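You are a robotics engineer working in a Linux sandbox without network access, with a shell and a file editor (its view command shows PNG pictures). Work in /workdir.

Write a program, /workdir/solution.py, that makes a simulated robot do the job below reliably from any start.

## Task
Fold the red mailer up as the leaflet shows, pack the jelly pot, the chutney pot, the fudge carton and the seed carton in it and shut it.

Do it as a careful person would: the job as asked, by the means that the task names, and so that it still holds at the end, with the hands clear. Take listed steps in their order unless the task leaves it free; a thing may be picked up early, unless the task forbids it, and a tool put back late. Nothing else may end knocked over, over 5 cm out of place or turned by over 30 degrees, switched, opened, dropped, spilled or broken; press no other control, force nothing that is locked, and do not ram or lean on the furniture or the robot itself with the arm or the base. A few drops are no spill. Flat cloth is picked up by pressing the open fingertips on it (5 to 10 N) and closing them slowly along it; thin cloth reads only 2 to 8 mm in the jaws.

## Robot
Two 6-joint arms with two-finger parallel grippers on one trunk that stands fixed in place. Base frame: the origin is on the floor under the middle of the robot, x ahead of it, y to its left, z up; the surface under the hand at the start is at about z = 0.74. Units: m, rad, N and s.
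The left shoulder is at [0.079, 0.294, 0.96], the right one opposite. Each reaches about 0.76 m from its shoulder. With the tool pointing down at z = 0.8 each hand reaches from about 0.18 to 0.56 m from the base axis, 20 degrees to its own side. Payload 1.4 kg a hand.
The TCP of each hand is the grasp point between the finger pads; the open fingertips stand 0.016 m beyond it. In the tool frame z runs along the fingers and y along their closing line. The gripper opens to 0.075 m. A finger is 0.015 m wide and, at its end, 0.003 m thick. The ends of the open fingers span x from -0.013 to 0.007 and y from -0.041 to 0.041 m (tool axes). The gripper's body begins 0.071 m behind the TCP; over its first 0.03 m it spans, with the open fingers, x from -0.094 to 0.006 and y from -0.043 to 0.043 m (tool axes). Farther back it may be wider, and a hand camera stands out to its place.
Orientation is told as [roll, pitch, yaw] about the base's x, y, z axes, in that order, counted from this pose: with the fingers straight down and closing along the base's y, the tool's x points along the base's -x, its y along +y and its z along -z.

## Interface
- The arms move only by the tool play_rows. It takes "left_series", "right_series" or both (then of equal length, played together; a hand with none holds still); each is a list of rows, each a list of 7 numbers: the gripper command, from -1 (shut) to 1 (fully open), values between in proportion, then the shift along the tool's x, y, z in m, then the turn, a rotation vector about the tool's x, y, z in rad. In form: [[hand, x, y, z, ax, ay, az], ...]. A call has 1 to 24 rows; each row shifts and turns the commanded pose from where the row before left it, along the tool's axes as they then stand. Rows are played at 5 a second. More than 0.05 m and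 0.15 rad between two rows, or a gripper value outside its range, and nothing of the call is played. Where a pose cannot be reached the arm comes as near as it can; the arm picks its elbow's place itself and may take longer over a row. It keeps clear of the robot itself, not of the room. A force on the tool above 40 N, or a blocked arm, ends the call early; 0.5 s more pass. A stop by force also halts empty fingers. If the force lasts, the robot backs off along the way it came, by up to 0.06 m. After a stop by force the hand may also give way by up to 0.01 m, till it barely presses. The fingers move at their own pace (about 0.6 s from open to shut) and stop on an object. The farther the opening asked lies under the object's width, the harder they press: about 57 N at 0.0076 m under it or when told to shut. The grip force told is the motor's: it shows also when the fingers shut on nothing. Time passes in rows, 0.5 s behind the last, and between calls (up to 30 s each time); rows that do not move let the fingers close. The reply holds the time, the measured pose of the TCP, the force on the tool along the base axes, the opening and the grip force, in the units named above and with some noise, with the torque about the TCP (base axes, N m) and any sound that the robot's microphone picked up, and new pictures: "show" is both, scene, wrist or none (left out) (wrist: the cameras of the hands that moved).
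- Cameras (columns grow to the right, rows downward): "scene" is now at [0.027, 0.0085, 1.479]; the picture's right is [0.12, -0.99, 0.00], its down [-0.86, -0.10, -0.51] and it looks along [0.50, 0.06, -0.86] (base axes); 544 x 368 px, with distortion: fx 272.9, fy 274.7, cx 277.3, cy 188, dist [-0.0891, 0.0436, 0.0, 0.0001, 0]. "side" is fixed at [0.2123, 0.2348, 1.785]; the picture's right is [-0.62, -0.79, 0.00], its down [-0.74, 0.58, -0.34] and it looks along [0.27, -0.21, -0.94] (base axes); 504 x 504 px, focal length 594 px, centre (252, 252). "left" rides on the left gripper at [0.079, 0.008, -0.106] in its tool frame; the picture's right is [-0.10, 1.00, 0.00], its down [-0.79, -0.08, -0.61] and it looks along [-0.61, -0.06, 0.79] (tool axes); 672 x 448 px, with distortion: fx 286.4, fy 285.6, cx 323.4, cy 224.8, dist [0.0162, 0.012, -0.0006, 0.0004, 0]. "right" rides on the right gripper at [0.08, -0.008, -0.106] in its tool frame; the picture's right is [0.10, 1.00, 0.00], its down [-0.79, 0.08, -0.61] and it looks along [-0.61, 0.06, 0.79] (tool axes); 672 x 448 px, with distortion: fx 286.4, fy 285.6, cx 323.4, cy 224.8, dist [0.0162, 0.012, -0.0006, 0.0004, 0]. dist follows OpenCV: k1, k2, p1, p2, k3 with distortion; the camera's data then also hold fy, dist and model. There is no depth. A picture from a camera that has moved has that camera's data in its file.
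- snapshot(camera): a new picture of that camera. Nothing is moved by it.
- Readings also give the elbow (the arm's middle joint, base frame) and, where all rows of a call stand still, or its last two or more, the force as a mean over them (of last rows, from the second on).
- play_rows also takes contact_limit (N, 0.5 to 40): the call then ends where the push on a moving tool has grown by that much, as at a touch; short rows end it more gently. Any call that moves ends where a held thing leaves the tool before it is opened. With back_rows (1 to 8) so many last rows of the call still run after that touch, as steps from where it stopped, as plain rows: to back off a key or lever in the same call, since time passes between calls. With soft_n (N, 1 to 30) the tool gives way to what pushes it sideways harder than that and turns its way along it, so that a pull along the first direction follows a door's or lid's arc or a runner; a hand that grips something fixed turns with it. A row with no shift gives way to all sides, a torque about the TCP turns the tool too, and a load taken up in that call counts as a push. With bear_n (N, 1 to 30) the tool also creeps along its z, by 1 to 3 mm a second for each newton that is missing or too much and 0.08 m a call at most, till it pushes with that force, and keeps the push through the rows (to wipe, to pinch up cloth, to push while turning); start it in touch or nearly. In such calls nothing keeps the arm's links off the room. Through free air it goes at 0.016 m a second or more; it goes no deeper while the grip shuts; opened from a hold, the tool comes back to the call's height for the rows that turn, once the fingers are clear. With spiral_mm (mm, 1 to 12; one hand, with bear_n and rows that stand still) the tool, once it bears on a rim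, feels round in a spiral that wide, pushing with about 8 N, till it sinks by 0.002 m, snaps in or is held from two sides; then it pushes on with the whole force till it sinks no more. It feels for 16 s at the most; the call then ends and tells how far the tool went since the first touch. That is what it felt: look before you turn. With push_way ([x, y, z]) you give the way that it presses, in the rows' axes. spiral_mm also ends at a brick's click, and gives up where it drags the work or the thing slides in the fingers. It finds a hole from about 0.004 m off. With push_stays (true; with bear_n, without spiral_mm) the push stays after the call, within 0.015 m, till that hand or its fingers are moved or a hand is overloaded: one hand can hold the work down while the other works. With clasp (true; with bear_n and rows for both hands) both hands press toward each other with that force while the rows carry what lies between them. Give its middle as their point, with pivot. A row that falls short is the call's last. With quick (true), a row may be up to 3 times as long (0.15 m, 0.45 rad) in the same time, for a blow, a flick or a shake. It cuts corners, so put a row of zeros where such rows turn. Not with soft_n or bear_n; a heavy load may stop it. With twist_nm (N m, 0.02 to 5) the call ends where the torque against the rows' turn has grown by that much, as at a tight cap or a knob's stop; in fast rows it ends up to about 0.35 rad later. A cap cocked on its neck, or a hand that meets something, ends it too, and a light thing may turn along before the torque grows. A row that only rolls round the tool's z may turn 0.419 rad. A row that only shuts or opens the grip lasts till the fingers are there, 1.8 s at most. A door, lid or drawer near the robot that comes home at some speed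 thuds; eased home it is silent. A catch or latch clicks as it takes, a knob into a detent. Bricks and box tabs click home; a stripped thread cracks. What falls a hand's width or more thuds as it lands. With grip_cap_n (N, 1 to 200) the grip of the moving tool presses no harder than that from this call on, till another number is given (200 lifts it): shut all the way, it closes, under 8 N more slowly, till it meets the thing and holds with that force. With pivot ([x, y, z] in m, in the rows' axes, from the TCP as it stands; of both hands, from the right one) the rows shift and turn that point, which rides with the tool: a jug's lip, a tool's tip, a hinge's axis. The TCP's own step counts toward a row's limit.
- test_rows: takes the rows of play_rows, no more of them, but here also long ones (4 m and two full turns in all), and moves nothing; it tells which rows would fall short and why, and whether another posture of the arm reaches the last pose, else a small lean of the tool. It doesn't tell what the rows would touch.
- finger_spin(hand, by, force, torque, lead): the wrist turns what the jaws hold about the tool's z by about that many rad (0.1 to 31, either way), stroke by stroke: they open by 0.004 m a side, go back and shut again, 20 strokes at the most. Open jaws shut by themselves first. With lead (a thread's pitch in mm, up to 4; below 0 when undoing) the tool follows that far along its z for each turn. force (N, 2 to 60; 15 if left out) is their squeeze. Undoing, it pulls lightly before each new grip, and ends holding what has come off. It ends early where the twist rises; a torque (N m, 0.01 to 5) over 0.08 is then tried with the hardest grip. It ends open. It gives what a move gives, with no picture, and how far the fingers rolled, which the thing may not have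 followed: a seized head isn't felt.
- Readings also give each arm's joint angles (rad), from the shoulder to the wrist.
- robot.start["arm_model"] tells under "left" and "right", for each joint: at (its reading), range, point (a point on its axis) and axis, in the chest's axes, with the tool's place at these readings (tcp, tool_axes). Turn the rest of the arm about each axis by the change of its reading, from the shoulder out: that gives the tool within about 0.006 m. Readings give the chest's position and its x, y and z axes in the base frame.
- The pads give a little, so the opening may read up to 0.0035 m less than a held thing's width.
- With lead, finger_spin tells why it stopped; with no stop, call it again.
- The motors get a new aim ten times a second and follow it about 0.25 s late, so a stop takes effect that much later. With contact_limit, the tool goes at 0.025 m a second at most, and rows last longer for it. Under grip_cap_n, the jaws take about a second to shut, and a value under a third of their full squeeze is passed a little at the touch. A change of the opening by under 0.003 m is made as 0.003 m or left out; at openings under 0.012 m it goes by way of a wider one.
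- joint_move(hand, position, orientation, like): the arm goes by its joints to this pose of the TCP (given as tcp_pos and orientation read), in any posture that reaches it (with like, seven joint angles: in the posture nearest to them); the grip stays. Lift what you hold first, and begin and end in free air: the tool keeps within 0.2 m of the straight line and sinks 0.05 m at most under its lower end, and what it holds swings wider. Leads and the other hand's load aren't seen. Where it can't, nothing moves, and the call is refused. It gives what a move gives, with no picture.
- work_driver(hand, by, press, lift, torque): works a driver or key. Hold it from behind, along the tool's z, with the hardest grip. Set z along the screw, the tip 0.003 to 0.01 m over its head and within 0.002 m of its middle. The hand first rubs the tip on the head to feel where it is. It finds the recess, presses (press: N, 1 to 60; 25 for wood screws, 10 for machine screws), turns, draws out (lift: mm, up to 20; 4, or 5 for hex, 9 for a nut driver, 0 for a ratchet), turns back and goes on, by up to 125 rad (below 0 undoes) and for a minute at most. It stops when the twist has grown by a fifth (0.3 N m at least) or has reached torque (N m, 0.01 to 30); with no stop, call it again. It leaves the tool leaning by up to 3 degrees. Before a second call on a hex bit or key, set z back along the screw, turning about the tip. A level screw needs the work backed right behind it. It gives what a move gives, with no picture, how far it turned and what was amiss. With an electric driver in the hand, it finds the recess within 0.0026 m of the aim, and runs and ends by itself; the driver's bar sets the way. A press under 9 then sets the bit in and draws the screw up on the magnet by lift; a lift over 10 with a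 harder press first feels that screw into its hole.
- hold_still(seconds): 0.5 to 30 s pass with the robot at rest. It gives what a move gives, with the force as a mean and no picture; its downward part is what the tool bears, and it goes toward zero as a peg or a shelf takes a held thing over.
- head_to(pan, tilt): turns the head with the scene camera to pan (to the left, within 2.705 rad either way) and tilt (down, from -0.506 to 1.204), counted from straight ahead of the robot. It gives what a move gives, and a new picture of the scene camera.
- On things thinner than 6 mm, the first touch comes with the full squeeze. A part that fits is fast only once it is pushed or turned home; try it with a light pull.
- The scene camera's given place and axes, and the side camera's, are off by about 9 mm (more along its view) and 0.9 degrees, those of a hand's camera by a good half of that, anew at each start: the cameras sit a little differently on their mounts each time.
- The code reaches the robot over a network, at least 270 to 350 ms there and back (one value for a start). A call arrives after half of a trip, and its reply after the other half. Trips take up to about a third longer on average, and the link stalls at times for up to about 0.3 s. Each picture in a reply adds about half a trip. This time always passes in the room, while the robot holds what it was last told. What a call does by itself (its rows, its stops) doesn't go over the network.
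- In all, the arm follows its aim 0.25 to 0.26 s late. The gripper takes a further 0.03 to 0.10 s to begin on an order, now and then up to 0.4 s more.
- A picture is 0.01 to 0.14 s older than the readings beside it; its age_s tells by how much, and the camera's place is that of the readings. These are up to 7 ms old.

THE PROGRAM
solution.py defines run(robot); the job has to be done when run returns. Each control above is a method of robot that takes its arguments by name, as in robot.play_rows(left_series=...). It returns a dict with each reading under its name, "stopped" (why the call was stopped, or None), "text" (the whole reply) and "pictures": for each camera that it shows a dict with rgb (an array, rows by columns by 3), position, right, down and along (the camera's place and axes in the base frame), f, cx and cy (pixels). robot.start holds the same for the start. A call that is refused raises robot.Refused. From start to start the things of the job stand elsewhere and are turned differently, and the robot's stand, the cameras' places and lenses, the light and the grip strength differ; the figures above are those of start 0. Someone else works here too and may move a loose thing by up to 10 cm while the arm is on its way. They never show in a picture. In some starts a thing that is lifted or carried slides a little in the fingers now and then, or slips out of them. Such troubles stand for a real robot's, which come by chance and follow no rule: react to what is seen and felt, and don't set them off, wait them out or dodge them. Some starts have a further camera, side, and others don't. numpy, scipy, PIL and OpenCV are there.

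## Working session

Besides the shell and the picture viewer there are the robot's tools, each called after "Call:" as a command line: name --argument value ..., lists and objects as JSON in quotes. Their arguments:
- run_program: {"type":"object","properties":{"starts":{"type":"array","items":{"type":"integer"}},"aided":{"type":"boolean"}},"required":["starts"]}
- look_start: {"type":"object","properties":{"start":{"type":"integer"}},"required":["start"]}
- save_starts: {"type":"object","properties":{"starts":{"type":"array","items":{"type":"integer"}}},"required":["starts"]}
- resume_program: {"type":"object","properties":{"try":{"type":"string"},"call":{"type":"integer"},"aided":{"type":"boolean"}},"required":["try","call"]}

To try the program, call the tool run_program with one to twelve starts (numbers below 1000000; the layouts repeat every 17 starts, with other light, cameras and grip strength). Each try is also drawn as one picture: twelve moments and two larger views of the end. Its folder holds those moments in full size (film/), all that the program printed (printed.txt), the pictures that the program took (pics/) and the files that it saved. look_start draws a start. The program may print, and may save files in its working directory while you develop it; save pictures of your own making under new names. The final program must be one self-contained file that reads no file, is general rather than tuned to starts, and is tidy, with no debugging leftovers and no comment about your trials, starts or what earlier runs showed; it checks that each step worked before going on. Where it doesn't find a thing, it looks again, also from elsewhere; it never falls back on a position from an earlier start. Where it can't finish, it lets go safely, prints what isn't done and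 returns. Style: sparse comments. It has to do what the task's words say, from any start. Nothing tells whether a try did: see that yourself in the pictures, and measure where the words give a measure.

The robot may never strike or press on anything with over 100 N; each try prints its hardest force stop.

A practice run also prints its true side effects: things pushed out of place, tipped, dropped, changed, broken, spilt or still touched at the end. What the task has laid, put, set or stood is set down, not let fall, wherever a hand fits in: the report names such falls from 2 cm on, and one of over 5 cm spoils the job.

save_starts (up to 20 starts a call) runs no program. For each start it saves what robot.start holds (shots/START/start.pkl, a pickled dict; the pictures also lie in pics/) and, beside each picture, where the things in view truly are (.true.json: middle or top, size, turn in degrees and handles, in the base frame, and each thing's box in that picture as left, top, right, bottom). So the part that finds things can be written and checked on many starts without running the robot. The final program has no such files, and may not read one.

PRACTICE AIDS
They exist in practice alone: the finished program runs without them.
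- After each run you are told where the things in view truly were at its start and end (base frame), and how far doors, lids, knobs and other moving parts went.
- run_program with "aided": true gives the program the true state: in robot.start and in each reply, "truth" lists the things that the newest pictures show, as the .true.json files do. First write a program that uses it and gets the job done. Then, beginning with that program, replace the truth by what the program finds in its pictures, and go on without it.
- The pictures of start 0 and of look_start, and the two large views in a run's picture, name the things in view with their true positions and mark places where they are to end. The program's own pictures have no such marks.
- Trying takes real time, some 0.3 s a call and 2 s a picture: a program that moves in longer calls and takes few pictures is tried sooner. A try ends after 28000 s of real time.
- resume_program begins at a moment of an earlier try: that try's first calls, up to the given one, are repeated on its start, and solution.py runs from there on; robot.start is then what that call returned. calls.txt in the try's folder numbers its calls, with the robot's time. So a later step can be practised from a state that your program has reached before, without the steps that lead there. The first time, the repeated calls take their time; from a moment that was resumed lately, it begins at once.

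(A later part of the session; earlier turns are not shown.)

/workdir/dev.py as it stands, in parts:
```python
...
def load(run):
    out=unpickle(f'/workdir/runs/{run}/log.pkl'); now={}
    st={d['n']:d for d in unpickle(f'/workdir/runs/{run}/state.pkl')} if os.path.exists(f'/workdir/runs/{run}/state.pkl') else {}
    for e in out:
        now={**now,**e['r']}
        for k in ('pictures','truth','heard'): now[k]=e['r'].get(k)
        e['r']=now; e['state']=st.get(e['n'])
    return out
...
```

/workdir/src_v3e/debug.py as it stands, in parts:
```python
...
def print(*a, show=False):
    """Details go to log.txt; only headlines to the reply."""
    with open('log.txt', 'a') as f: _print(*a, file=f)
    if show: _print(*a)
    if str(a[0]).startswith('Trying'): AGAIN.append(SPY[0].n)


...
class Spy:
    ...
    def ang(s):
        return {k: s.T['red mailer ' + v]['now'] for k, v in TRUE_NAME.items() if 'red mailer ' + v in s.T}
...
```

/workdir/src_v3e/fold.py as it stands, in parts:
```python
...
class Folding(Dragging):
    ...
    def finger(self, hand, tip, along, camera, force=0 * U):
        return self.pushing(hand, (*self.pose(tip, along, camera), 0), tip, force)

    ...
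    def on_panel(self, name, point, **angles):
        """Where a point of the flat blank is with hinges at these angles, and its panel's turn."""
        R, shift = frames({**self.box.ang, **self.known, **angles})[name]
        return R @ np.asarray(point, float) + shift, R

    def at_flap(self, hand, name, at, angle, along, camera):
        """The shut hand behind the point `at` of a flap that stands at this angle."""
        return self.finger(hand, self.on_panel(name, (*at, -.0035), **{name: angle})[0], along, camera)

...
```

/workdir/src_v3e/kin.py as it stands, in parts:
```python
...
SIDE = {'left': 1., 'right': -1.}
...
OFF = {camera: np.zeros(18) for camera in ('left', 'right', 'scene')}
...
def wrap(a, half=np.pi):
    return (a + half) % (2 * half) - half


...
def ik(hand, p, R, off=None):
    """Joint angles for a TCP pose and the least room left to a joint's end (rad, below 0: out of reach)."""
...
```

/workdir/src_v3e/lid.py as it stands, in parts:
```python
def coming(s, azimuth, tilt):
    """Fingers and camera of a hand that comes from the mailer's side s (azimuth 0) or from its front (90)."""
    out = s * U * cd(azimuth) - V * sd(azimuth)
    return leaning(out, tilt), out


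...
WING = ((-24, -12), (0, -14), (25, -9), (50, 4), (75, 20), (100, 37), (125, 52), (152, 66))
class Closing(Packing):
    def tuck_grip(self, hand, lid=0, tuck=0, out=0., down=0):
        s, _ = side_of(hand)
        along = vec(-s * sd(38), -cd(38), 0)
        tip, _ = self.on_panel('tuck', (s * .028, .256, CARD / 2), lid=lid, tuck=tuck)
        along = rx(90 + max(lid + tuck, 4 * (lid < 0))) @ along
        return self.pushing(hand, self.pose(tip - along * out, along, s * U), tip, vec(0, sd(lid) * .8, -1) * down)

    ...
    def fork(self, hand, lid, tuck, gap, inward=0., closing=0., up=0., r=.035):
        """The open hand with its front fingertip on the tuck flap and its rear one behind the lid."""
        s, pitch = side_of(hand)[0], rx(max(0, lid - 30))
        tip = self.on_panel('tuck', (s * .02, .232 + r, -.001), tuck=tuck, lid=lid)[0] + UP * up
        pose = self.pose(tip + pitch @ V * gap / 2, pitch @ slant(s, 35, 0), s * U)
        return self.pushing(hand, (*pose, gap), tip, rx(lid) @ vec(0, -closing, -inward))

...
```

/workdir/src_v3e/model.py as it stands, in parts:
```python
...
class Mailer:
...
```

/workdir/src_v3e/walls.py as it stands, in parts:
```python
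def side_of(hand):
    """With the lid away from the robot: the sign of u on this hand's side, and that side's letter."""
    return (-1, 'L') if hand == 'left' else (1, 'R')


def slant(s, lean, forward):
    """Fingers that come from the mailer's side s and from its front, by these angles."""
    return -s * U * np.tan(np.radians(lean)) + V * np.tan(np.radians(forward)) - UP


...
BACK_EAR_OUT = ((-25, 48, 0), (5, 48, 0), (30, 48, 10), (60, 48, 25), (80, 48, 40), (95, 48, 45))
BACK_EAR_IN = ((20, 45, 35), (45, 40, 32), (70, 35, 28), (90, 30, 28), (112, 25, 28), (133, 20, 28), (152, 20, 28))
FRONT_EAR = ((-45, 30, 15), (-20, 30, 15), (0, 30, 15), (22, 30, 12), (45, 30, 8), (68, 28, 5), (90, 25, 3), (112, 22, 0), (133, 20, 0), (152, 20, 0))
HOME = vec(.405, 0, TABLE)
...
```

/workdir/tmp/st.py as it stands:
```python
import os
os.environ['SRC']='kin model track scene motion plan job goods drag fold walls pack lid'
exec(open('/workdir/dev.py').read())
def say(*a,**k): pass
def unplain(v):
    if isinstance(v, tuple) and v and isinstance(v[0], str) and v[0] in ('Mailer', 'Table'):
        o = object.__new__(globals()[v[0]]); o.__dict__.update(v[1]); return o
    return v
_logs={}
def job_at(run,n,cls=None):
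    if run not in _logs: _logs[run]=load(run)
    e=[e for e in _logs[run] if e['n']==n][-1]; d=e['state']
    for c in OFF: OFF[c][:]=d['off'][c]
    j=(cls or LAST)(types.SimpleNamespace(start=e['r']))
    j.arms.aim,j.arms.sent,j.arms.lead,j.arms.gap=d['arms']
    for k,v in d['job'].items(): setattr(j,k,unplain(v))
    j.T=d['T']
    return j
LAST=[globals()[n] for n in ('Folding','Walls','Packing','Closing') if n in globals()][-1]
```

```bash
cd /workdir && grep -h " packed " runs/06[5-8]*/log.txt runs/070*/log.txt | awk '{$1=$1};1' | sort -s -k1,1 | cut -c1-100
```

```text
chutney pot packed 0.5512495 [-0.042 -0.02 0.003] 0.15834893066235622 [-0.043 -0.021 0.019]
chutney pot packed 0.558512 [-0.046 -0.025 0.003] 0.3299013287814887 [-0.046 -0.026 0.019]
chutney pot packed 0.5864503 [-0.047 -0.028 0.003] 1.6625702938492992 [-0.046 -0.026 0.019]
chutney pot packed 0.5351019 [-0.047 -0.03 0.003] 2.9307831511636806 [-0.046 -0.03 0.019]
chutney pot packed 0.5170126 [-0.043 -0.022 0.003] 1.9672191768862888 [-0.042 -0.023 0.019]
chutney pot packed 87 [-0.038 -0.032] [-0.039 -0.037 0.025]
chutney pot packed 122 [-0.044 -0.025] [-0.046 -0.023 0.019]
chutney pot packed 127 [-0.045 -0.024] [-0.044 -0.024 0.019]
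chutney pot packed 63 [-0.041 -0.026] [-0.043 -0.022 0.019]
chutney pot packed 116 [-0.047 -0.027] [-0.047 -0.023 0.019]
chutney pot packed 121 [-0.04 -0.021] [-0.041 -0.021 0.019]
chutney pot packed 138 [-0.044 -0.023] [-0.044 -0.022 0.019]
chutney pot packed 127 [-0.045 -0.026] [-0.046 -0.027 0.019]
chutney pot packed 165 [-0.042 -0.02 ] [-0.042 -0.022 0.019]
chutney pot packed 148 [-0.043 -0.024] [-0.042 -0.023 0.019]
chutney pot packed 145 [-0.043 -0.026] [-0.044 -0.028 0.019]
chutney pot packed 130 [-0.042 -0.023] [-0.043 -0.026 0.019]
chutney pot packed 136 [-0.044 -0.02 ] [-0.044 -0.021 0.019]
chutney pot packed 136 [-0.044 -0.026] [-0.046 -0.026 0.019]
chutney pot packed 119 [-0.045 -0.018] [-0.046 -0.018 0.019]
chutney pot packed 136 [-0.044 -0.026] [-0.045 -0.028 0.019]
chutney pot packed 140 [-0.039 -0.019] [-0.039 -0.021 0.019]
chutney pot packed 151 [-0.047 -0.022] [-0.047 -0.024 0.019]
chutney pot packed 115 [-0.045 -0.028] [-0.046 -0.032 0.019]
chutney pot packed 148 [-0.046 -0.02 ] [-0.047 -0.019 0.019]
chutney pot packed 137 [-0.045 -0.021] [-0.046 -0.022 0.019]
chutney pot packed 128 [-0.044 -0.025] [-0.045 -0.026 0.019]
chutney pot packed 132 [-0.043 -0.018] [-0.044 -0.017 0.019]
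chutney pot packed 130 [-0.047 -0.019] [-0.047 -0.019 0.019]
chutney pot packed 143 [-0.043 -0.015] [-0.045 -0.016 0.019]
chutney pot packed 138 [-0.045 -0.021] [-0.046 -0.02 0.019]
chutney pot packed 128 [-0.044 -0.024] [-0.043 -0.027 0.019]
chutney pot packed 142 [-0.046 -0.024] [-0.046 -0.026 0.019]
chutney pot packed 113 [-0.045 -0.028] [-0.047 -0.028 0.019]
chutney pot packed 89 [-0.039 -0.027] [-0.04 -0.032 0.019]
chutney pot packed 114 [-0.043 -0.02 ] [-0.044 -0.018 0.019]
chutney pot packed 143 [-0.05 -0.025] [-0.052 -0.026 0.019]
fudge carton packed 0.19920552 [0.048 0.01 0.003] -0.018445708772034664 [0.048 0.011 0.013]
fudge carton packed 257 [ 0.053 -0.003] [ 0.052 -0.007 0.013]
fudge carton packed 240 [ 0.055 -0.003] [ 0.055 -0.007 0.013]
fudge carton packed 246 [ 0.055 -0.002] [ 0.056 -0.009 0.013]
fudge carton packed 234 [ 0.055 -0.003] [ 0.053 -0.009 0.013]
fudge carton packed 292 [ 0.052 -0.001] [ 0.051 -0.004 0.013]
fudge carton packed 253 [ 0.056 -0.003] [ 0.056 -0.009 0.013]
fudge carton packed 286 [0.053 0.001] [0.051 0.001 0.013]
fudge carton packed 288 [0.056 0.001] [ 0.055 -0.001 0.013]
fudge carton packed 278 [0.052 0.002] [0.05 0.004 0.013]
fudge carton packed 304 [0.052 0.002] [0.051 0.001 0.013]
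fudge carton packed 227 [ 0.054 -0.003] [ 0.053 -0.008 0.013]
fudge carton packed 260 [0.055 0. ] [ 0.056 -0.006 0.013]
fudge carton packed 308 [0.054 0.001] [ 0.054 -0.001 0.013]
fudge carton packed 282 [0.051 0. ] [ 0.051 -0.003 0.013]
fudge carton packed 280 [0.054 0.002] [0.052 0.003 0.013]
fudge carton packed 270 [ 0.053 -0.001] [ 0.054 -0.006 0.013]
fudge carton packed 260 [0.053 0. ] [ 0.054 -0.002 0.013]
fudge carton packed 222 [0.057 0.005] [0.054 0.003 0.013]
fudge carton packed 303 [0.054 0.001] [0.051 0. 0.013]
fudge carton packed 297 [0.05 0.003] [0.049 0.004 0.013]
fudge carton packed 306 [0.054 0.003] [0.054 0.003 0.013]
fudge carton packed 288 [0.05 0.001] [0.049 0. 0.013]
fudge carton packed 325 [0.054 0.002] [0.052 0.003 0.013]
fudge carton packed 217 [0.049 0.006] [0.048 0.003 0.013]
fudge carton packed 303 [0.054 0.001] [ 0.053 -0. 0.013]
fudge carton packed 306 [0.052 0.002] [0.05 0.007 0.013]
fudge carton packed 330 [0.052 0.002] [0.05 0.002 0.013]
fudge carton packed 297 [0.053 0.002] [0.052 0.002 0.013]
fudge carton packed 275 [0.051 0.002] [0.05 0.006 0.013]
fudge carton packed 285 [0.053 0.002] [0.052 0.006 0.013]
fudge carton packed 306 [0.052 0.002] [0.052 0.003 0.013]
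jelly pot packed 0.28686303 [-0.045 0.025 0.003] 0.022504517860596707 [-0.047 0.023 0.019]
jelly pot packed 0.33672237 [-0.041 0.028 0.003] 0.1087906987706333 [-0.041 0.026 0.019]
jelly pot packed 0.30333263 [-0.042 0.029 0.003] 0.6362652580849613 [-0.041 0.027 0.019]
jelly pot packed 0.34988418 [-0.048 0.029 0.003] 1.5683429727207567 [-0.049 0.027 0.019]
jelly pot packed 0.29581493 [-0.044 0.032 0.003] 0.43540042971388004 [-0.044 0.03 0.019]
jelly pot packed 76 [-0.046 0.019] [-0.048 0.02 0.019]
jelly pot packed 55 [-0.049 0.021] [-0.05 0.02 0.019]
jelly pot packed 54 [-0.044 0.022] [-0.043 0.018 0.019]
jelly pot packed 77 [-0.038 0.014] [-0.042 0.013 0.019]
jelly pot packed 55 [-0.047 0.019] [-0.048 0.02 0.019]
jelly pot packed 54 [-0.044 0.026] [-0.045 0.023 0.019]
jelly pot packed 53 [-0.042 0.028] [-0.043 0.028 0.019]
jelly pot packed 69 [-0.044 0.021] [-0.044 0.02 0.019]
jelly pot packed 89 [-0.042 0.03 ] [-0.042 0.031 0.019]
jelly pot packed 52 [-0.044 0.027] [-0.045 0.028 0.019]
jelly pot packed 63 [-0.044 0.024] [-0.044 0.023 0.019]
jelly pot packed 61 [-0.044 0.025] [-0.044 0.024 0.019]
jelly pot packed 54 [-0.043 0.031] [-0.042 0.03 0.019]
jelly pot packed 55 [-0.041 0.027] [-0.042 0.025 0.019]
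jelly pot packed 73 [-0.046 0.027] [-0.045 0.027 0.019]
jelly pot packed 79 [-0.044 0.025] [-0.043 0.025 0.019]
jelly pot packed 58 [-0.044 0.032] [-0.044 0.03 0.019]
jelly pot packed 75 [-0.043 0.028] [-0.043 0.028 0.019]
jelly pot packed 88 [-0.042 0.024] [-0.045 0.023 0.019]
jelly pot packed 63 [-0.04 0.032] [-0.039 0.03 0.019]
jelly pot packed 70 [-0.043 0.029] [-0.044 0.03 0.019]
jelly pot packed 54 [-0.046 0.028] [-0.046 0.025 0.019]
jelly pot packed 70 [-0.044 0.029] [-0.043 0.031 0.019]
jelly pot packed 52 [-0.046 0.03 ] [-0.048 0.028 0.019]
jelly pot packed 56 [-0.03 0.035] [-0.032 0.032 0.019]
jelly pot packed 78 [-0.044 0.028] [-0.044 0.03 0.019]
jelly pot packed 81 [-0.043 0.026] [-0.043 0.028 0.019]
jelly pot packed 59 [-0.043 0.029] [-0.045 0.028 0.019]
jelly pot packed 70 [-0.042 0.017] [-0.042 0.017 0.019]
jelly pot packed 70 [-0.049 0.017] [-0.05 0.017 0.019]
jelly pot packed 61 [-0.046 0.025] [-0.045 0.024 0.019]
jelly pot packed 69 [-0.045 0.028] [-0.045 0.026 0.019]
seed carton packed 0.5323818 [0.002 0.003 0.003] 1.5206278404597384 [0.003 0.004 0.012]
seed carton packed 273 [ 0.003 -0.002] [ 0.003 -0.005 0.012]
seed carton packed 318 [ 0.002 -0.002] [ 0.002 -0.006 0.012]
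seed carton packed 307 [ 0.004 -0.004] [ 0.005 -0.01 0.012]
seed carton packed 266 [ 0.005 -0.002] [ 0.003 -0.005 0.012]
seed carton packed 329 [ 0.002 -0.002] [ 0.003 -0.002 0.012]
seed carton packed 234 [0.003 0. ] [ 0.003 -0.005 0.012]
seed carton packed 285 [0.001 0. ] [-0.001 0.001 0.012]
seed carton packed 334 [0.004 0.002] [0.004 0.003 0.012]
seed carton packed 271 [0.001 0.005] [-0. 0.009 0.012]
seed carton packed 329 [0.004 0.002] [0.003 0.005 0.012]
seed carton packed 316 [0.003 0.002] [0.001 0.004 0.012]
seed carton packed 319 [ 0.004 -0. ] [ 0.005 -0.004 0.012]
seed carton packed 338 [0.004 0.001] [0.003 0.002 0.012]
seed carton packed 326 [0.002 0.001] [0.002 0. 0.012]
seed carton packed 314 [0.003 0.002] [0.001 0.004 0.012]
seed carton packed 292 [0.008 0.001] [ 0.01 -0. 0.012]
seed carton packed 329 [0.004 0.002] [0.005 0.002 0.012]
seed carton packed 306 [0.005 0.001] [0.002 0.001 0.012]
seed carton packed 128 [0.011 0.012] [0.007 0.019 0.022]
seed carton packed 323 [0.002 0.002] [0.002 0.002 0.012]
seed carton packed 326 [0.002 0.002] [0.001 0.002 0.012]
seed carton packed 311 [0.003 0.003] [0.001 0.004 0.012]
seed carton packed 322 [0.004 0.001] [0.002 0. 0.012]
seed carton packed 79 [-0.007 0.001] [-0.015 0.003 0.029]
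seed carton packed 322 [0.002 0.001] [0.001 0.002 0.012]
seed carton packed 308 [0.002 0.003] [-0.001 0.008 0.012]
seed carton packed 367 [0.003 0.002] [0.001 0.002 0.012]
seed carton packed 319 [ 0.005 -0. ] [ 0.004 -0. 0.012]
seed carton packed 219 [-0.001 0.002] [-0.004 0. 0.012]
seed carton packed 299 [0.003 0.002] [0.001 0.002 0.012]
seed carton packed 332 [0.002 0. ] [ 0.001 -0.001 0.012]
```

```bash
cd /workdir && cat src/kin.py; cat tmp/mock.py | head -80; cat runs/069_start201/printed.txt
```

```text
import re
from contextlib import suppress

import numpy as np
import cv2
from scipy.spatial.transform import Rotation as Rot

R0 = np.diag([-1., 1., -1.])
SIDE = {'left': 1., 'right': -1.}
Q_LO = np.array([-2.583, -1.536, 0.035, -1.536, 0.035, -2.059])
Q_HI = np.array([3.019, 2.059, 3.054, 1.536, 3.107, 2.059])
# What the calibration finds: each camera's shift and turn on its mount, then its arm's errors (see fk).
OFF = {camera: np.zeros(18) for camera in ('left', 'right', 'scene')}
AS_TOLD = np.zeros(18)


def vec(*a):
    return np.array(a, float)


TABLE = .74
U, V, UP = np.eye(3)


def unit(v):
    v = np.asarray(v, float)
    return v / np.linalg.norm(v)


def rotv(v):
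    return cv2.Rodrigues(np.asarray(v, float))[0]


def logr(R):
    return Rot.from_matrix(R).as_rotvec()


def rx(deg):
    return rotv([np.radians(deg), 0, 0])


def rz(deg):
    return rotv([0, 0, np.radians(deg)])


def wrap(a, half=np.pi):
    return (a + half) % (2 * half) - half


def sag(q):
    """How far the arm's weight bends each joint beyond its reading."""
    _, q2, q3, q4, q5, _ = q.T
    fore = q2 + q3 - np.pi / 2
    a, b, c = np.sin(q2), np.cos(fore - .24), np.cos(fore + q4) * (.4 + .6 * np.sin(q5))
    return np.radians([0 * a, .44 * a + .38 * b - .15 * c, .22 * b + .68 * c, .14 * c, .55 * np.sin(fore + q4) * np.cos(q5), 0 * a]).T


def arm_errors(hand, off):
    """The joints' zeros, whether the arm sags, and the turn and shift of the whole arm."""
    off, soft = OFF[hand] if off is None else off, off is not AS_TOLD
    foot, R = vec(.06, .3 * SIDE[hand], .96), rotv(off[15:] + soft * np.radians([.1 * SIDE[hand], -.95, 0]))
    return off[6:12], soft, R, foot - R @ foot + off[12:15]


def fk(hand, q, links=False, off=None):
    """The TCP pose for joint angles (one set or many), and on request each joint's place and axis."""
    s, (zero, soft, R, t), out = SIDE[hand], arm_errors(hand, off), []
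    q = q + zero + soft * sag(q + zero)
    pts = [(.06, .3 * s, .96), (.08, .3 * s, .96), (.08, .3 * s, 1.224), (.325, .3 * s, 1.284),
           (.399, .3 * s, 1.284), (.399, .3 * s, 1.284)]
    axes = [(0, 0, -s), (0, 1, 0), (0, 1, 0), (0, 1, 0), (0, 0, s), (-s, 0, 0)]
    for p, (x, y, z), d in zip(np.array(pts), axes, (q - [0, 0, np.pi / 2, 0, np.pi / 2, 0]).T):
        K, at = np.array([[0, -z, y], [z, 0, -x], [-y, x, 0]]), R @ p + t
        R = R @ (np.eye(3) + np.sin(d)[..., None, None] * K + (1 - np.cos(d))[..., None, None] * (K @ K))
        t = at - R @ p
        out.append((R @ p + t, R @ vec(x, y, z)))
    pose = R @ vec(.5653, .3 * s, 1.24) + t, R @ np.array([[0, 0, 1.], [0, 1, 0], [-1, 0, 0]])
    return (*pose, out) if links else pose


def ik(hand, p, R, off=None):
    """Joint angles for a TCP pose and the least room left to a joint's end (rad, below 0: out of reach)."""
    s, (zero, soft, A, t) = SIDE[hand], arm_errors(hand, off)
    p, R = A.T @ (p - t), A.T @ R
    w = p + R @ vec(-.044, 0, -.1663) - vec(.06, .3 * s, .96)
    az = np.arctan2(w[1], w[0])
    T = rotv([0, 0, -az]) @ R
    z = T[:, 2]
    side = np.arcsin(np.clip(z[1], -1, 1))
    pitch = np.arctan2(-z[2], z[0])
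    X = rotv([0, 0, -side]) @ rotv([0, -pitch, 0]) @ T[:, 1]
    roll = np.arctan2(X[2], X[1])
    r, h = np.hypot(w[0], w[1]) - .02 - .074 * np.cos(pitch), w[2] + .074 * np.sin(pitch)
    a, b, d = .264, np.hypot(.245, .06), np.hypot(r, h)
    over = max(0., d - (a + b))
    d = min(d, a + b - 1e-9)
    q2 = np.arctan2(r, h) - np.arccos(np.clip((a * a + d * d - b * b) / (2 * a * d), -1, 1))
    q3 = np.pi - np.arccos(np.clip((a * a + b * b - d * d) / (2 * a * b), -1, 1)) + np.arctan2(.06, .245)
    q = vec(-s * az, q2, q3, pitch - q2 - q3 + np.pi / 2, np.pi / 2 + s * side, -s * roll)
    q = q - soft * sag(q - sag(q)) - zero
    room = min((q - Q_LO).min(), (Q_HI - q).min(), q[2] - .45 - 10 * over)
    return q, room


def jacobian(hand, q, point):
    links = fk(hand, q, True)[2]
    return np.array([np.r_[np.cross(a, point - o), a] for o, a in links]).T


KP = vec(80, 80, 80, 10, 10, 10)


def loaded(hand, p, R, point, force):
    """The command under which the soft arm stands at p, R while its point pushes with that force."""
    q = ik(hand, p, R)[0]
    return fk(hand, q + jacobian(hand, q, point)[:3].T @ force / KP)
# kinematic dry run: mock.py RUN N FROMSTAGE
exec(open('/workdir/tmp/st.py').read())
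import traceback
class Fake:
    Refused=RuntimeError
    def __init__(s,r): s.r=dict(r); s.r['stopped']=None; s.r['text']=''; s.r['heard']=None; s.start=s.r; s.n=0; s.t=0; s.job=None; s.worst={}; s.T={}; s.hold=None; s.watch=os.environ.get('W')
    def play_rows(s,**kw):
        s.n+=1; r=dict(s.r); n=0
        for h in SIDE:
            rows=kw.get(h+'_series')
            if not rows: continue
            n=len(rows); assert 1<=n<=24
            p=np.array(r[h+'_tcp_pos']); R=Rot.from_euler('xyz',r[h+'_orientation']).as_matrix()@R0
            for row in rows:
                assert np.linalg.norm(row[1:4])<=.05 and np.linalg.norm(row[4:])<=.15 and np.isfinite(row).all()
                p=p+R@row[1:4]; R=R@rotv(row[4:]); q,room=ik(h,p,R,off=AS_TOLD)
                if room<.03: s.flag('reach',h,room,np.degrees(q).round())
                o=OTHER[h]; gap=(row[0]+1)/2*OPEN
                g=Space(h,gap,[TRUNK]+arm_solids(o,s.job.arms.joints(o),r[o+'_finger_gap'])).gaps(q[None])[0]
                if g.min()<.002: s.flag('self',h,g.min(),g.argmin())
                if s.job.box and s.watch:
                    sol=panel_solids(s.job.box); nm=list(sol); sp=Space(h,gap,list(sol.values())); sp.points=sp.points[sp.points[:,2]<-.05]; sp.radii=sp.radii[-len(sp.points)-12:]
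                    g=sp.gaps(q[None])[0]
                    if g.min()<.003: s.flag('body '+nm[g.argmin()],h,g.min(),'')
            r[h+'_tcp_pos']=p; r[h+'_orientation']=Rot.from_matrix(R@R0).as_euler('xyz'); r[h+'_finger_gap']=max(gap,s.hold or .002)
        s.t+=n*.2+.9; r['t']=s.t; s.r=r; return r
    def flag(s,kind,h,v,more):
        st=[f.name for f in traceback.extract_stack() if f.name not in('<module>','<lambda>','play','move','flag','play_rows','until','fold')]
        k=(kind,h,'/'.join(st[-3:]))
        if v<s.worst.get(k,(9,))[0]: s.worst[k]=(v,more)
    def hold_still(s,seconds): s.n+=1; s.t+=seconds+.4; return s.r
class M(Closing):
    def pushing(s,hand,pose,tip,force): return pose
    def look(s,*g):
        s.robot.n+=3; s.robot.t+=2.5; s.box=Mailer(s.box.o,s.box.yaw,{**s.box.ang,**(g[0] if g else {})})
    def view(s,c): return None
    def find_goods(s,*w): s.goods={k:v for k,v in s.all_goods.items() if k not in s.packed}; return True
    def check_tray(s,hand,name): s.packed[name]=vec(0,0)
    def roll_side(s,h): super().roll_side(h); return True
    def seat(s,h): super().seat(h); return True
    def prise(s): super().prise(); return True
    def take(s,name,hand,heading,tilt,size): s.robot.hold=size; return super().take(name,hand,heading,tilt,size)
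    def set_down(s,name,hand,tilt,size,at,heading,high): super().set_down(name,hand,tilt,size,at,heading,high); s.robot.hold=None; s.all_goods[name]=(at[0],heading)
_p=print
def print(*a,**k):
    if not(a and str(a[0]).endswith(('pot','carton'))): _p(*a,**k)
def match_good(view,name,near,reach=0): return 0,near,J.all_goods[name][1]
def mock(run,n,first,change=None):
    global J
    j0=job_at(run,n); f=Fake(j0.arms.now); J=j=M(f); f.job=j
    for k in ('box','table','goods','packed'): setattr(j,k,getattr(j0,k))
    j.packed={}; j.known=j0.known; j.all_goods=dict(j.goods); L,R='left','right'
    if change: change(j)
    steps=[('ends', j.end_walls), ('ears', j.ears),('sides', j.side_walls),('pack', j.pack_all), ('flaps', j.fold_lid_flaps), ('shut', j.shut_lid),('aside',j.aside)]
    for name,fn in steps[[s[0] for s in steps].index(first):]:
        t0=time.time(); fn(); print(name,f.n,f'{f.t:.0f}s cpu {time.time()-t0:.0f}',end=' | ')
    print()
    for k,v in f.worst.items(): print('  ',k,f'{v[0]:.3f}',v[1])
if len(sys.argv)>1: mock(sys.argv[1],int(sys.argv[2]),sys.argv[3])

Trying again: out of reach
Trying again: out of reach
Trying again: out of reach
Stopped: the fold "wingR" does not stay. Not done: fold the wings and the tuck flap; shut the lid.
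```

```bash
cd /workdir && cat > tmp/reach.py <<'E'
exec(open('/workdir/tmp/st.py').read())
j=job_at('070_start213',712)
base=j.box
for c in OFF: OFF[c][:]=0
def poses(j):
    out={}
    m=j.box
    for hand in SIDE:
        s,letter=side_of(hand)
        m.ang.update(back=89.4,lid=0,tuck=0,wingL=0,wingR=0); j.known={'base':0}
        name='wing'+letter
        L=[]
        for angle,az in WING:
            tip,R=j.on_panel(name,(s*.129,.183,-.0035),**{name:angle})
            L.append(j.finger(hand,tip,*coming(s,az,50),R[:,2]*5*(angle>0)))
        L+= [j.at_flap(hand,name,(s*(.092+r),.183),a,*coming(s,az,50)) for r,a,az in ((.066,-24,-12),(.05,55,8),(.1,50,5))]
        out['wing',hand]=L
        out['tuckhold',hand]=[j.tuck_grip(hand,l,0,o,d) for l,o,d in ((0,.05,0),(0,0,5),(-20,0,0),(-20,.05,0))]
        for nm,cam,st in (('bear',-V,BACK_EAR_OUT),('bear',s*U,BACK_EAR_IN),('fear',s*U,FRONT_EAR)):
            t=1 if nm[0]=='b' else -1
            out['ear'+str(st[0][0]),hand]=[j.at_flap(hand,nm+letter,(s*.135,t*.084),a,slant(s,l,f),cam) for a,l,f in st]
    out['turn','right']=[j.tuck_grip('right',l,t,down=2) for l,t in ((0, 30), (-8, 65), (-22, 97), (-35, 112), (-45, 124),(-30, 105), (-10, 84), (3, 74))]
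    out['fork','right']=[j.fork('right',0,68,.055,up=.04,r=.04)]+[j.fork('right',*s) for s in ((0, 85, .053, 2.5), (0, 100, .053, 4.5), (0, 114, .035, 6.5), (15, 114, .035, 6, 1), (30, 114, .035, 5, 2),(72,114,.035,2,3))]
    return out
def rooms(dx,dy,dyaw):
    j.box=Mailer(HOME+(dx,dy,0),-90+dyaw,dict(base.ang))
    return {k:[ik(k[1],*p[:2])[1] for p in v] for k,v in poses(j).items()}
r0=rooms(0,0,0)
for k,v in r0.items(): print(k,np.round(v,2))
for d in [(x,0,0) for x in (-.03,-.015,.015,.03)]+[(0,y,0) for y in (-.04,.04)]+[(0,0,w) for w in (-10,-5,5,10)]+[(.018,0,7)]:
    r=rooms(*d); print(d,' '.join(f"{k[0]}{k[1][0]}={min(v):.2f}" for k,v in r.items() if min(v)<.12))
E
python3 tmp/reach.py
```

```text
('wing', 'left') [0.34 0.32 0.43 0.61 0.77 0.81 0.8  0.88 0.22 0.71 0.67]
('tuckhold', 'left') [0.33 0.48 0.49 0.32]
('ear-25', 'left') [0.69 0.69 0.71 0.79 0.7  0.63]
('ear20', 'left') [0.65 0.65 0.7  0.73 0.8  0.9  0.95]
('ear-45', 'left') [0.46 0.49 0.53 0.63 0.76 0.89 1.   1.04 1.07 1.09]
('wing', 'right') [0.34 0.32 0.43 0.61 0.77 0.81 0.8  0.88 0.22 0.71 0.67]
('tuckhold', 'right') [0.33 0.48 0.49 0.32]
('ear-25', 'right') [0.69 0.69 0.71 0.79 0.7  0.63]
('ear20', 'right') [0.65 0.65 0.7  0.73 0.8  0.9  0.95]
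('ear-45', 'right') [0.46 0.49 0.53 0.63 0.76 0.89 1.   1.04 1.07 1.09]
('turn', 'right') [1.   0.7  0.45 0.38 0.3  0.45 0.48 0.34]
('fork', 'right') [0.34 0.55 0.58 0.62 0.75 0.87 0.51]
(-0.03, 0, 0) 
(-0.015, 0, 0) 
(0.015, 0, 0) 
(0.03, 0, 0) wingl=0.06 tuckholdl=-0.22 wingr=0.06 tuckholdr=-0.22
(0, -0.04, 0) wingr=0.10
(0, 0.04, 0) wingl=0.10
(0, 0, -10) wingl=-0.33 tuckholdl=-0.22
(0, 0, -5) wingl=-0.00
(0, 0, 5) wingr=-0.00
(0, 0, 10) wingr=-0.33 tuckholdr=-0.22 forkr=0.11
(0.018, 0, 7) wingr=-0.30 tuckholdr=-0.22 forkr=0.05
```

```bash
cd /workdir && cp -r src src_v3f && python3 - <<'E'
import re
s=open('tmp/reach.py').read()
s=s.replace("        name='wing'+letter\n","        name='wing'+letter; ex=K*max(0,s*wrap(m.yaw+90,180))+K0\n").replace("coming(s,az,50)","coming(s,az+ex,50)")
s=s.replace("r0=rooms","K=float(sys.argv[1]);K0=float(sys.argv[2])\nr0=rooms").replace("for k,v in r0.items(): print(k,np.round(v,2))","")
s=s.replace("[(.018,0,7)]","[(.018,0,7),(.011,0,4.4),(.011,-.012,4.4),(.015,0,6)]")
open('tmp/reach2.py','w').write(s)
E
python3 tmp/reach2.py 1 0; echo; python3 tmp/reach2.py 1.5 2
```

```text
(-0.03, 0, 0) 
(-0.015, 0, 0) 
(0.015, 0, 0) 
(0.03, 0, 0) wingl=0.06 tuckholdl=-0.22 wingr=0.06 tuckholdr=-0.22
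(0, -0.04, 0) wingr=0.10
(0, 0.04, 0) wingl=0.10
(0, 0, -10) tuckholdl=-0.22
(0, 0, -5) 
(0, 0, 5) 
(0, 0, 10) tuckholdr=-0.22 forkr=0.11
(0.018, 0, 7) wingr=0.04 tuckholdr=-0.22 forkr=0.05
(0.011, 0, 4.4) tuckholdr=-0.11
(0.011, -0.012, 4.4) wingr=0.09 tuckholdr=0.01
(0.015, 0, 6) wingr=0.08 tuckholdr=-0.22 forkr=0.12

(-0.03, 0, 0) 
(-0.015, 0, 0) 
(0.015, 0, 0) 
(0.03, 0, 0) tuckholdl=-0.22 tuckholdr=-0.22
(0, -0.04, 0) 
(0, 0.04, 0) 
(0, 0, -10) tuckholdl=-0.22
(0, 0, -5) 
(0, 0, 5) 
(0, 0, 10) tuckholdr=-0.22 forkr=0.11
(0.018, 0, 7) tuckholdr=-0.22 forkr=0.05
(0.011, 0, 4.4) tuckholdr=-0.11
(0.011, -0.012, 4.4) tuckholdr=0.01
(0.015, 0, 6) tuckholdr=-0.22 forkr=0.12
```

```bash
cd /workdir && python3 - <<'E'
exec(open('/workdir/tmp/st.py').read())
import glob,re
for d in sorted(glob.glob('runs/068*')+glob.glob('runs/070*')):
    run=d[5:]; txt=open(d+'/log.txt').read()
    ms=dict(re.findall(r'== (\w+)@(\d+)',txt)); th=re.findall(r'#(\d+) tuck held',txt)
    if 'shut' not in ms: continue
    L={e['n']:e for e in load(run) if e['state']}
    def pose(n):
        b=unplain(L[int(n)]['state']['job']['box']); return f"{(b.o[0]-.405)*1e3:.0f},{b.o[1]*1e3:.0f},{wrap(b.yaw+90,180):.0f}"
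    print(run,'pack',pose(ms['pack']),'flaps',pose(ms['flaps']),'held',[pose(int(n)+1) for n in th],'shut',pose(ms['shut']))
E
```

```text
068_start35 pack 54,18,-3 flaps -2,-1,1 held ['0,3,-0', '-3,1,1'] shut -8,1,0
068_start36 pack -11,-13,1 flaps 0,-2,-0 held ['3,-1,-1', '-0,-1,0'] shut -5,-2,0
068_start38 pack -14,-5,7 flaps -0,0,0 held ['3,2,0', '-1,1,1'] shut -5,0,2
068_start39 pack 36,12,-3 flaps 0,-2,-0 held ['1,-0,-1', '-1,1,-0'] shut -4,-0,0
068_start40 pack 38,19,9 flaps -2,0,0 held ['7,6,-0', '7,6,2'] shut 6,4,2
068_start41 pack 48,6,-3 flaps 6,4,-0 held ['7,7,-2', '5,10,-0'] shut 2,9,-1
068_start44 pack 37,20,-3 flaps -3,2,-0 held ['2,4,-1', '-4,6,-0'] shut -8,6,-1
068_start49 pack 49,26,-2 flaps 2,2,-0 held ['5,3,-1', '3,3,0'] shut -2,4,0
068_start50 pack 43,11,-0 flaps 5,2,0 held ['7,3,-0', '5,1,1'] shut 1,-1,1
070_start201 pack -3,-6,4 flaps 29,-14,6 held ['7,-2,-1', '7,-3,0'] shut 8,-1,1
070_start202 pack -16,-0,4 flaps 1,-1,1 held ['3,1,-0', '0,-0,1'] shut 3,2,2
070_start210 pack 24,26,11 flaps 3,1,-0 held ['4,2,-0', '2,2,1'] shut -2,3,1
070_start211 pack -18,2,4 flaps 3,-0,0 held ['3,2,-0', '-1,-0,1'] shut 0,3,2
070_start212 pack 26,12,7 flaps 5,2,-0 held ['8,4,-2', '7,4,0'] shut 2,4,-0
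070_start213 pack -13,-2,5 flaps -3,4,-1 held ['4,4,-1', '0,3,-0'] shut 1,3,1
070_start214 pack 34,4,-4 flaps 2,-1,-1 held ['6,2,-2', '0,1,-0'] shut 1,-0,1
070_start215 pack 3,-0,-1 flaps 34,-4,1 held ['1,2,0', '-3,3,2'] shut -8,3,2
```

```bash
cd /workdir && cat tmp/rolls.py; python3 tmp/rolls.py 068 | cut -c1-200; python3 tmp/rolls.py 070 | cut -c1-200; cat runs/069_start202/printed.txt; ./lg 069_start202 cal 2>/dev/null | head -3; grep -n "" runs/069_start202/calls.txt | sed -n '400,405p'
```

```text
import re,glob,sys
rows=[]
for f in sorted(glob.glob('/workdir/runs/0[67][0-9]_*/log.txt')):
    run=f.split('/')[-2]
    if run[:3]<sys.argv[1]: continue
    A={}; cur=None
    for l in open(f).read().split('\n'):
        if 'look#' in l: continue
        for k,v in re.findall(r'(\w+)=(-?\d+)',l): A[k]=int(v)
        m=re.match(r'#(\d+) (rolled|deep|9 0.016|0 0|dragged|let go|seated) ([lr])\[\s*(-?\d+)\s+(-?\d+)\s+(-?\d+)\] F\[\s*(\S+)\s+(\S+)\s+(\S+)\s*\] g(\d+)',l)
        if m:
            S=m[3].upper(); st=f"{A.get('top'+S)}/{A.get('inner'+S)}"
            if m[2]=='rolled': cur=[run[:3],run[9:],S,'#'+m[1],st]; rows.append(cur)
            elif cur is not None:
                if m[2]=='9 0.016': cur.append(f"{st}")
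                if m[2]=='0 0': cur.append(f"sq u{abs(int(m[4]))} z{m[6]} {st}")
                if m[2]=='dragged': cur.append(f"dr z{m[6]} F{float(m[9]):.0f} {st}")
                if m[2]=='let go': cur.append(f"go o{A.get('outer'+S)}")
        if cur is not None and '>>' in l:
            if 'click' in l: cur.append('CLICK'*l.count('click'))
            if '40 N' in l and len(cur)<9: cur.append('40N')
for r in rows: print(*r)
068 35 L #491 99/36 72/102 sq u101 z18 73/107 CLICKCLICK dr z8 F-12 81/100 go o90
068 35 R #550 99/34 70/106 sq u105 z11 72/109 CLICKCLICK dr z5 F-16 81/99 go o90
068 36 L #428 99/35 73/99 sq u100 z16 73/109 CLICKCLICK dr z6 F-13 82/98 go o89
068 36 R #482 99/34 70/107 sq u105 z13 73/107 CLICKCLICK dr z6 F-12 81/99 go o89
068 38 L #460 99/39 70/104 sq u103 z16 73/108 CLICKCLICK dr z9 F-14 81/100 go o90
068 38 R #513 98/37 71/104 sq u106 z14 73/107 CLICKCLICK dr z6 F-14 82/98 go o90
068 39 L #410 99/34 70/106 sq u104 z15 73/107 CLICKCLICK dr z6 F-13 81/100 go o90
068 39 R #471 99/34 78/92 sq u102 z18 73/107 CLICKCLICK dr z8 F-13 82/99 go o90
068 40 L #425 98/39 72/101 sq u102 z19 73/108 CLICKCLICK dr z10 F-13 82/99 go o90
068 40 R #485 99/37 72/101 sq u105 z13 74/106 CLICKCLICK dr z4 F-14 81/100 go o89
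068 41 L #456 99/31 74/98 sq u105 z13 72/109 CLICKCLICK dr z6 F-15 81/100 go o90
068 41 R #514 98/36 74/98 sq u108 z15 72/109 CLICKCLICK dr z5 F-14 80/100 go o89
068 44 L #434 98/37 71/102 sq u108 z14 74/106 CLICKCLICK dr z9 F-16 80/100 go o89
068 44 R #495 99/38 70/104 sq u104 z12 74/107 CLICKCLICK dr z8 F-18 80/100 go o89
068 49 L #434 96/38 72/101 sq u102 z17 74/106 CLICKCLICK dr z8 F-13 81/100 go o90
068 49 R #491 99/35 70/104 sq u105 z14 73/109 CLICKCLICK dr z6 F-16 81/99 go o89
068 50 L #448 88/65 72/101 sq u103 z15 72/107 CLICKCLICK dr z6 F-13 82/98 go o90
068 50 R #509 99/37 73/100 sq u105 z14 73/109 CLICKCLICK dr z4 F-15 82/99 go o90
070 201 L #435 99/33 71/103 sq u101 z16 73/107 CLICKCLICK dr z6 F-15 82/98 go o89
070 201 R #491 98/39 72/101 sq u103 z14 75/106 CLICKCLICK dr z7 F-13 81/99 go o89
070 202 L #433 98/42 70/106 sq u104 z14 73/108 CLICKCLICK dr z7 F-14 81/100 go o90
070 202 R #487 99/33 70/106 sq u105 z14 73/107 CLICKCLICK dr z6 F-12 81/100 go o90
070 210 L #443 72/65 72/103 sq u108 z12 70/110 40N dr z8 F0 72/108 go o66
070 210 L #466 55/85 64/110 sq u106 z11 72/108 dr z6 F-16 74/106 go o89 CLICKCLICK
070 210 R #523 99/34 74/97 sq u103 z16 75/105 CLICKCLICK dr z8 F-14 82/99 go o90
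070 211 L #450 99/35 73/100 sq u105 z13 73/107 CLICKCLICK dr z6 F-15 81/100 go o90
070 211 R #503 99/32 73/99 sq u103 z15 73/107 CLICKCLICK dr z8 F-15 81/99 go o89
070 212 L #426 99/34 74/98 sq u104 z15 73/107 CLICKCLICK dr z8 F-13 80/100 go o90
070 212 R #485 99/33 74/97 sq u103 z17 73/107 CLICKCLICK dr z6 F-12 81/99 go o90
070 213 L #436 99/40 70/105 sq u105 z14 73/107 CLICKCLICK dr z8 F-15 81/99 go o89
070 213 R #492 98/35 74/98 sq u106 z16 73/107 CLICKCLICK dr z7 F-10 80/100 go o90
070 214 L #441 99/33 74/98 sq u102 z16 74/107 CLICKCLICK dr z7 F-14 82/99 go o89
070 214 R #501 99/34 77/93 sq u103 z17 74/106 CLICKCLICK dr z5 F-14 83/97 go o89
070 215 L #477 99/34 75/96 sq u101 z19 73/109 CLICKCLICK dr z10 F-14 80/100 go o89
070 215 R #575 99/38 70/105 sq u102 z17 73/107 CLICKCLICK dr z8 F-14 81/99 go o89
070 201 L #435 99/33 71/103 sq u101 z16 73/107 CLICKCLICK dr z6 F-15 82/98 go o89
070 201 R #491 98/39 72/101 sq u103 z14 75/106 CLICKCLICK dr z7 F-13 81/99 go o89
070 202 L #433 98/42 70/106 sq u104 z14 73/108 CLICKCLICK dr z7 F-14 81/100 go o90
070 202 R #487 99/33 70/106 sq u105 z14 73/107 CLICKCLICK dr z6 F-12 81/100 go o90
070 210 L #443 72/65 72/103 sq u108 z12 70/110 40N dr z8 F0 72/108 go o66
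070 210 L #466 55/85 64/110 sq u106 z11 72/108 dr z6 F-16 74/106 go o89 CLICKCLICK
070 210 R #523 99/34 74/97 sq u103 z16 75/105 CLICKCLICK dr z8 F-14 82/99 go o90
070 211 L #450 99/35 73/100 sq u105 z13 73/107 CLICKCLICK dr z6 F-15 81/100 go o90
070 211 R #503 99/32 73/99 sq u103 z15 73/107 CLICKCLICK dr z8 F-15 81/99 go o89
070 212 L #426 99/34 74/98 sq u104 z15 73/107 CLICKCLICK dr z8 F-13 80/100 go o90
070 212 R #485 99/33 74/97 sq u103 z17 73/107 CLICKCLICK dr z6 F-12 81/99 go o90
070 213 L #436 99/40 70/105 sq u105 z14 73/107 CLICKCLICK dr z8 F-15 81/99 go o89
070 213 R #492 98/35 74/98 sq u106 z16 73/107 CLICKCLICK dr z7 F-10 80/100 go o90
070 214 L #441 99/33 74/98 sq u102 z16 74/107 CLICKCLICK dr z7 F-14 82/99 go o89
070 214 R #501 99/34 77/93 sq u103 z17 74/106 CLICKCLICK dr z5 F-14 83/97 go o89
070 215 L #477 99/34 75/96 sq u101 z19 73/109 CLICKCLICK dr z10 F-14 80/100 go o89
070 215 R #575 99/38 70/105 sq u102 z17 73/107 CLICKCLICK dr z8 F-14 81/99 go o89
Trying again: the left hand finds no free way
Stopped: a side wall does not lock. Not done: fold the side walls; pack the goods; fold the wings and the tuck flap; shut the lid.
400:400 752.8 s snapshot
401:401 754.2 s play_rows
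402:402 755.5 s play_rows
403:403 756.8 s play_rows
404:404 758.2 s play_rows
405:405 760.8 s play_rows
```

```bash
cd /workdir && ./lg 070_start210 sideL sideR | cut -c1-170; grep -h -B6 "side flap has not" runs/06[6-8]*/log.txt runs/070*/log.txt | cut -c1-200
```

```text
== sideL@383
 look#389 d[1 -1] y-0.3 sh0.67 0s 
#394 pinch r[101 32 40] F[-0.1 -0.4 0.8] g2 |  front=87 fearL=98
#395 ear held r[101 20 28] F[0.3 -0.9 -7.7] g2 | M[0 2 1] | back=90
 look#397 d[1 0] y0.4 sh0.62 0s 
 >>#399 ['the right forearm leant on something, up to 12 N', 'stopped in row 8 (right hand): the arm was blocked; the commanded pose is now the measured one']
Trying again: stopped in row 8 (right hand): the arm was blocked
 at roll:1829 hold_ear:1642 lean_lid:1709 travel:1000 move:791 play:773
 look#408 d[0 1] y-0.2 sh0.78 1s 
 look#413 d[-0 1] y-0.3 sh0.66 0s bearR=90+7 
#418 pinch r[99 26 33] F[-0.3 0.7 -2.4] g2 | M[-2 -1 2] | back=83
#419 ear held r[97 20 26] F[0.4 0.5 -10.3] g2 | M[-2 -1 2] | back=92 bearR=91
 look#421 d[-0 1] y-0.6 sh0.69 0s 
 >>#423 ['the right forearm leant on something, up to 13 N']
#425 leant l[57 137 174] F[0.4 2.1 -0.9] g0 r[98 20 25] F[0.5 0.7 -10.8] g2 | M[-1 -2 2] y1 t0 | lid=-38 tuck=-2
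 look#429 d[-0 -1] y0.8 sh0.57 0s lid=-19-6 
#433 tipped l[-245 0 9] F[-0.1 -0.2 -0.1] g0 r[101 17 32] F[-1.3 4.6 -6.2] g2 | M[1 -7 11] y1 t4 | lid=-19 bearR=93 outerR=3
#435 down l[-208 1 7] F[0.9 -0.2 -0.1] g0 r[99 19 25] F[0.2 1.8 -12.2] g2 | M[4 -4 2] y2 t0 | bearR=95 outerR=1 outerL=8 topL=5 innerL=4
 look#438 d[-1 1] y-0.3 sh0.63 0s 
 look#442 d[1 1] y-0.9 sh0.58 0s 
#442 upright l[-122 10 86] F[-0.1 -0.8 -0.3] g40 | M[-1 -1 2] y1 t0 | bearR=98 outerL=87 topL=6
#443 rolled l[-87 2 32] F[-1.1 -1.4 -1.3] g40 | M[0 -2 1] y1 t0 | outerL=90 topL=72 innerL=65
#444 deep l[-92 1 13] F[0.2 -0.9 -1.6] g28 | M[0 -2 1] y1 t0 | fearL=92 innerL=90
#445 0 0.028 l[-92 1 13] F[0.3 -0.1 -0.2] g28 | M[0 -2 1] y1 t0 | 
#446 4 0.022 l[-94 2 11] F[0 -0.5 0.8] g21 | M[0 -2 1] y1 t0 | innerL=97
#447 9 0.016 l[-97 1 11] F[-0.4 -0.9 1.8] g16 | M[0 -2 1] y1 t0 | fearL=90 innerL=103
#448 9 0.011 l[-98 1 11] F[-0.2 -0.5 0.7] g14 | M[0 -2 1] y1 t0 | innerL=105
#449 4 0 l[-108 1 11] F[0.6 -0.4 -0.2] g9 | M[-7 -3 1] y1 t0 | topL=70 innerL=110
#450 0 0 l[-108 2 12] F[0.1 -0.8 2 ] g8 | M[-7 -2 2] y1 t0 | 
 >>#451 ['stopped in row 9 (left hand): the force on the tool passed its limit at 40 N (the readings are from after the stop); the commanded pose is now the mea']
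#452 dragged l[-108 5 8] F[-0 -0.1 0.2] g9 | M[-7 0 2] y1 t1 | topL=72 innerL=108
 look#457 d[2 3] y-0.9 sh0.64 1s fearL=89+12 topL=43-11 innerL=69+12 
#457 let go l[-107 -15 71] F[-0.1 -1 2.9] g32 | M[-2 -3 3] y1 t1 | bearR=100 outerL=66 topL=43 innerL=69
 look#460 d[2 3] y-0.9 sh0.65 1s fearL=89+12 topL=43-7 innerL=69+8 
 look#465 d[0 2] y-0.3 sh0.49 3s fearL=90+11 innerL=64+12 
#465 upright l[-74 1 72] F[4.1 1.5 -2.6] g75 | M[0 -2 3] | bearR=103 outerL=90 topL=40 innerL=64
#466 rolled l[-82 -5 31] F[0.3 -1 1.8] g40 | M[5 -4 2] y1 t0 | bearR=105 fearL=93 outerL=87 topL=55 innerL=85
#467 deep l[-90 -3 9] F[-0.9 -1 1.4] g28 | M[5 -4 1] y1 t0 | fearL=90 outerL=89 topL=62 innerL=102
#468 0 0.028 l[-89 -3 9] F[-1 -0.7 3.3] g28 | M[4 -4 1] y1 t0 | innerL=101
#469 4 0.022 l[-91 -1 9] F[-0.9 -0.4 2.3] g22 | M[3 -4 2] y1 t0 | innerL=104
#470 9 0.016 l[-97 -2 10] F[-1 -0.6 2.8] g15 | M[1 -4 2] y1 t0 | topL=64 innerL=110
#471 9 0.011 l[-101 -2 9] F[-0.3 -0.5 1.7] g14 | M[-3 -4 2] y1 t0 | bearR=103 topL=66
#472 4 0 l[-112 0 10] F[0.3 -1.3 2.5] g9 | M[-12 -3 4] y0 t1 | fearR=97 bearR=101 topL=72 innerL=108
#473 0 0 l[-106 1 11] F[-0.3 -0.9 2.5] g9 | M[-6 -3 4] y0 t1 | 
#475 dragged l[-107 3 6] F[-0.7 4.9 -16.4] g9 | M[-6 -3 2] y-1 t0 | topL=74 innerL=106
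 look#480 d[0 2] y0.2 sh0.62 1s outerL=90+8 fearL=90+11 topL=73-33 innerL=106-10 
#480 let go l[-107 -35 67] F[-0.2 -1 3.9] g32 | M[0 -2 1] | 
 look#484 d[0 1] y0.3 sh0.59 0s outerL=90+9 fearL=90+11 topL=73+13 innerL=106-12 
 >>#488 ['heard: click, click']
#488 press l[-94 -11 59] F[-0.4 -0.1 -19.7] g0 |  topL=95 innerL=86
#489 seated l[-94 -11 59] F[-0.4 -0.1 -19.8] g0 |  
 look#493 d[0 2] y0.3 sh0.56 1s outerL=90+7 fearL=90+11 topL=94-8 innerL=86+8 
== sideR@494
  look#421 d[-0 -3] y-0.6 sh0.67 0s  
#425 tipped l[-244   -1   11] F[-0.7 -0.1  0.4] g0 r[105  18  36] F[-0.5  1.9 -1.7] g2 | M[ 3 -6 13] y2 t5 | back=89 lid=-19 outerR=3
#427 down l[-205    1   11] F[ 0.  -0.   0.1] g0 r[103  20  28] F[  0.    1.3 -10.8] g2 | M[ 6 -2  2] y2 t0 | back=92 bearR=92 outerR=1 outerL=9 topL=5 innerL=4
  look#430 d[-2 -2] y0.1 sh0.64 0s bearR=92-7 
  look#434 d[-3 -1] y-0.5 sh0.52 0s outerL=84-29 bearR=95-12 WRONG
#434 upright l[-123    9   90] F[ 0.6  0.  -0.3] g39 | M[3 1 2] y0 t0 | bearR=95 outerL=84 topL=7 innerL=6
Trying again: the side flap has not come up
--
  look#398 d[0 -2] y0.0 sh0.70 0s  
#402 tipped l[-245   -1    9] F[-0.5 -0.2  0.6] g0 r[102  18  34] F[-1.   2.9 -2.5] g2 | M[ 1 -6 13] y1 t5 | back=87 lid=-17 outerR=3
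#404 down l[-207    2   11] F[ 0.8 -0.5 -0.5] g0 r[100  19  27] F[  0.2   1.8 -11.3] g2 | M[ 3 -3  2] y2 t0 | back=89 bearR=92 outerR=1 outerL=9 topL=5 innerL=4
  look#407 d[-0 3] y-0.1 sh0.66 0s  
  look#411 d[0 -0] y-1.4 sh0.56 0s innerL=6-21 outerL=84-22 WRONG
#411 upright l[-124    8   90] F[ 2.2  0.5 -1.9] g40 | M[0 0 2] y1 t0 | bearR=95 outerL=84 topL=6 innerL=6
Trying again: the side flap has not come up
--
  look#520 d[1 -1] y-0.9 sh0.67 0s  
#524 tipped l[-108  -18   36] F[-0.  -1.   3.4] g9 r[245   1  10] F[ 0.4 -0.4  0.5] g0 | M[-7 -7 14] y1 t5 | 
#526 down l[-107  -17   31] F[ 0.8 -0.5 -5.3] g9 r[204   1   6] F[ 1.7 -1.   2.1] g0 | M[-8 -4  2] y1 t1 | outerR=5 topR=3 innerR=2 outerL=90
  look#529 d[1 0] y-0.1 sh0.61 0s  
  look#533 d[1 1] y1.1 sh0.51 1s outerR=84-22 innerR=6-12 WRONG
#533 upright r[123  -5  88] F[-0.4 -0.7  0.8] g39 | M[-1  0  2] y-1 t1 | outerR=84 topR=6 innerR=6
Trying again: the side flap has not come up
```

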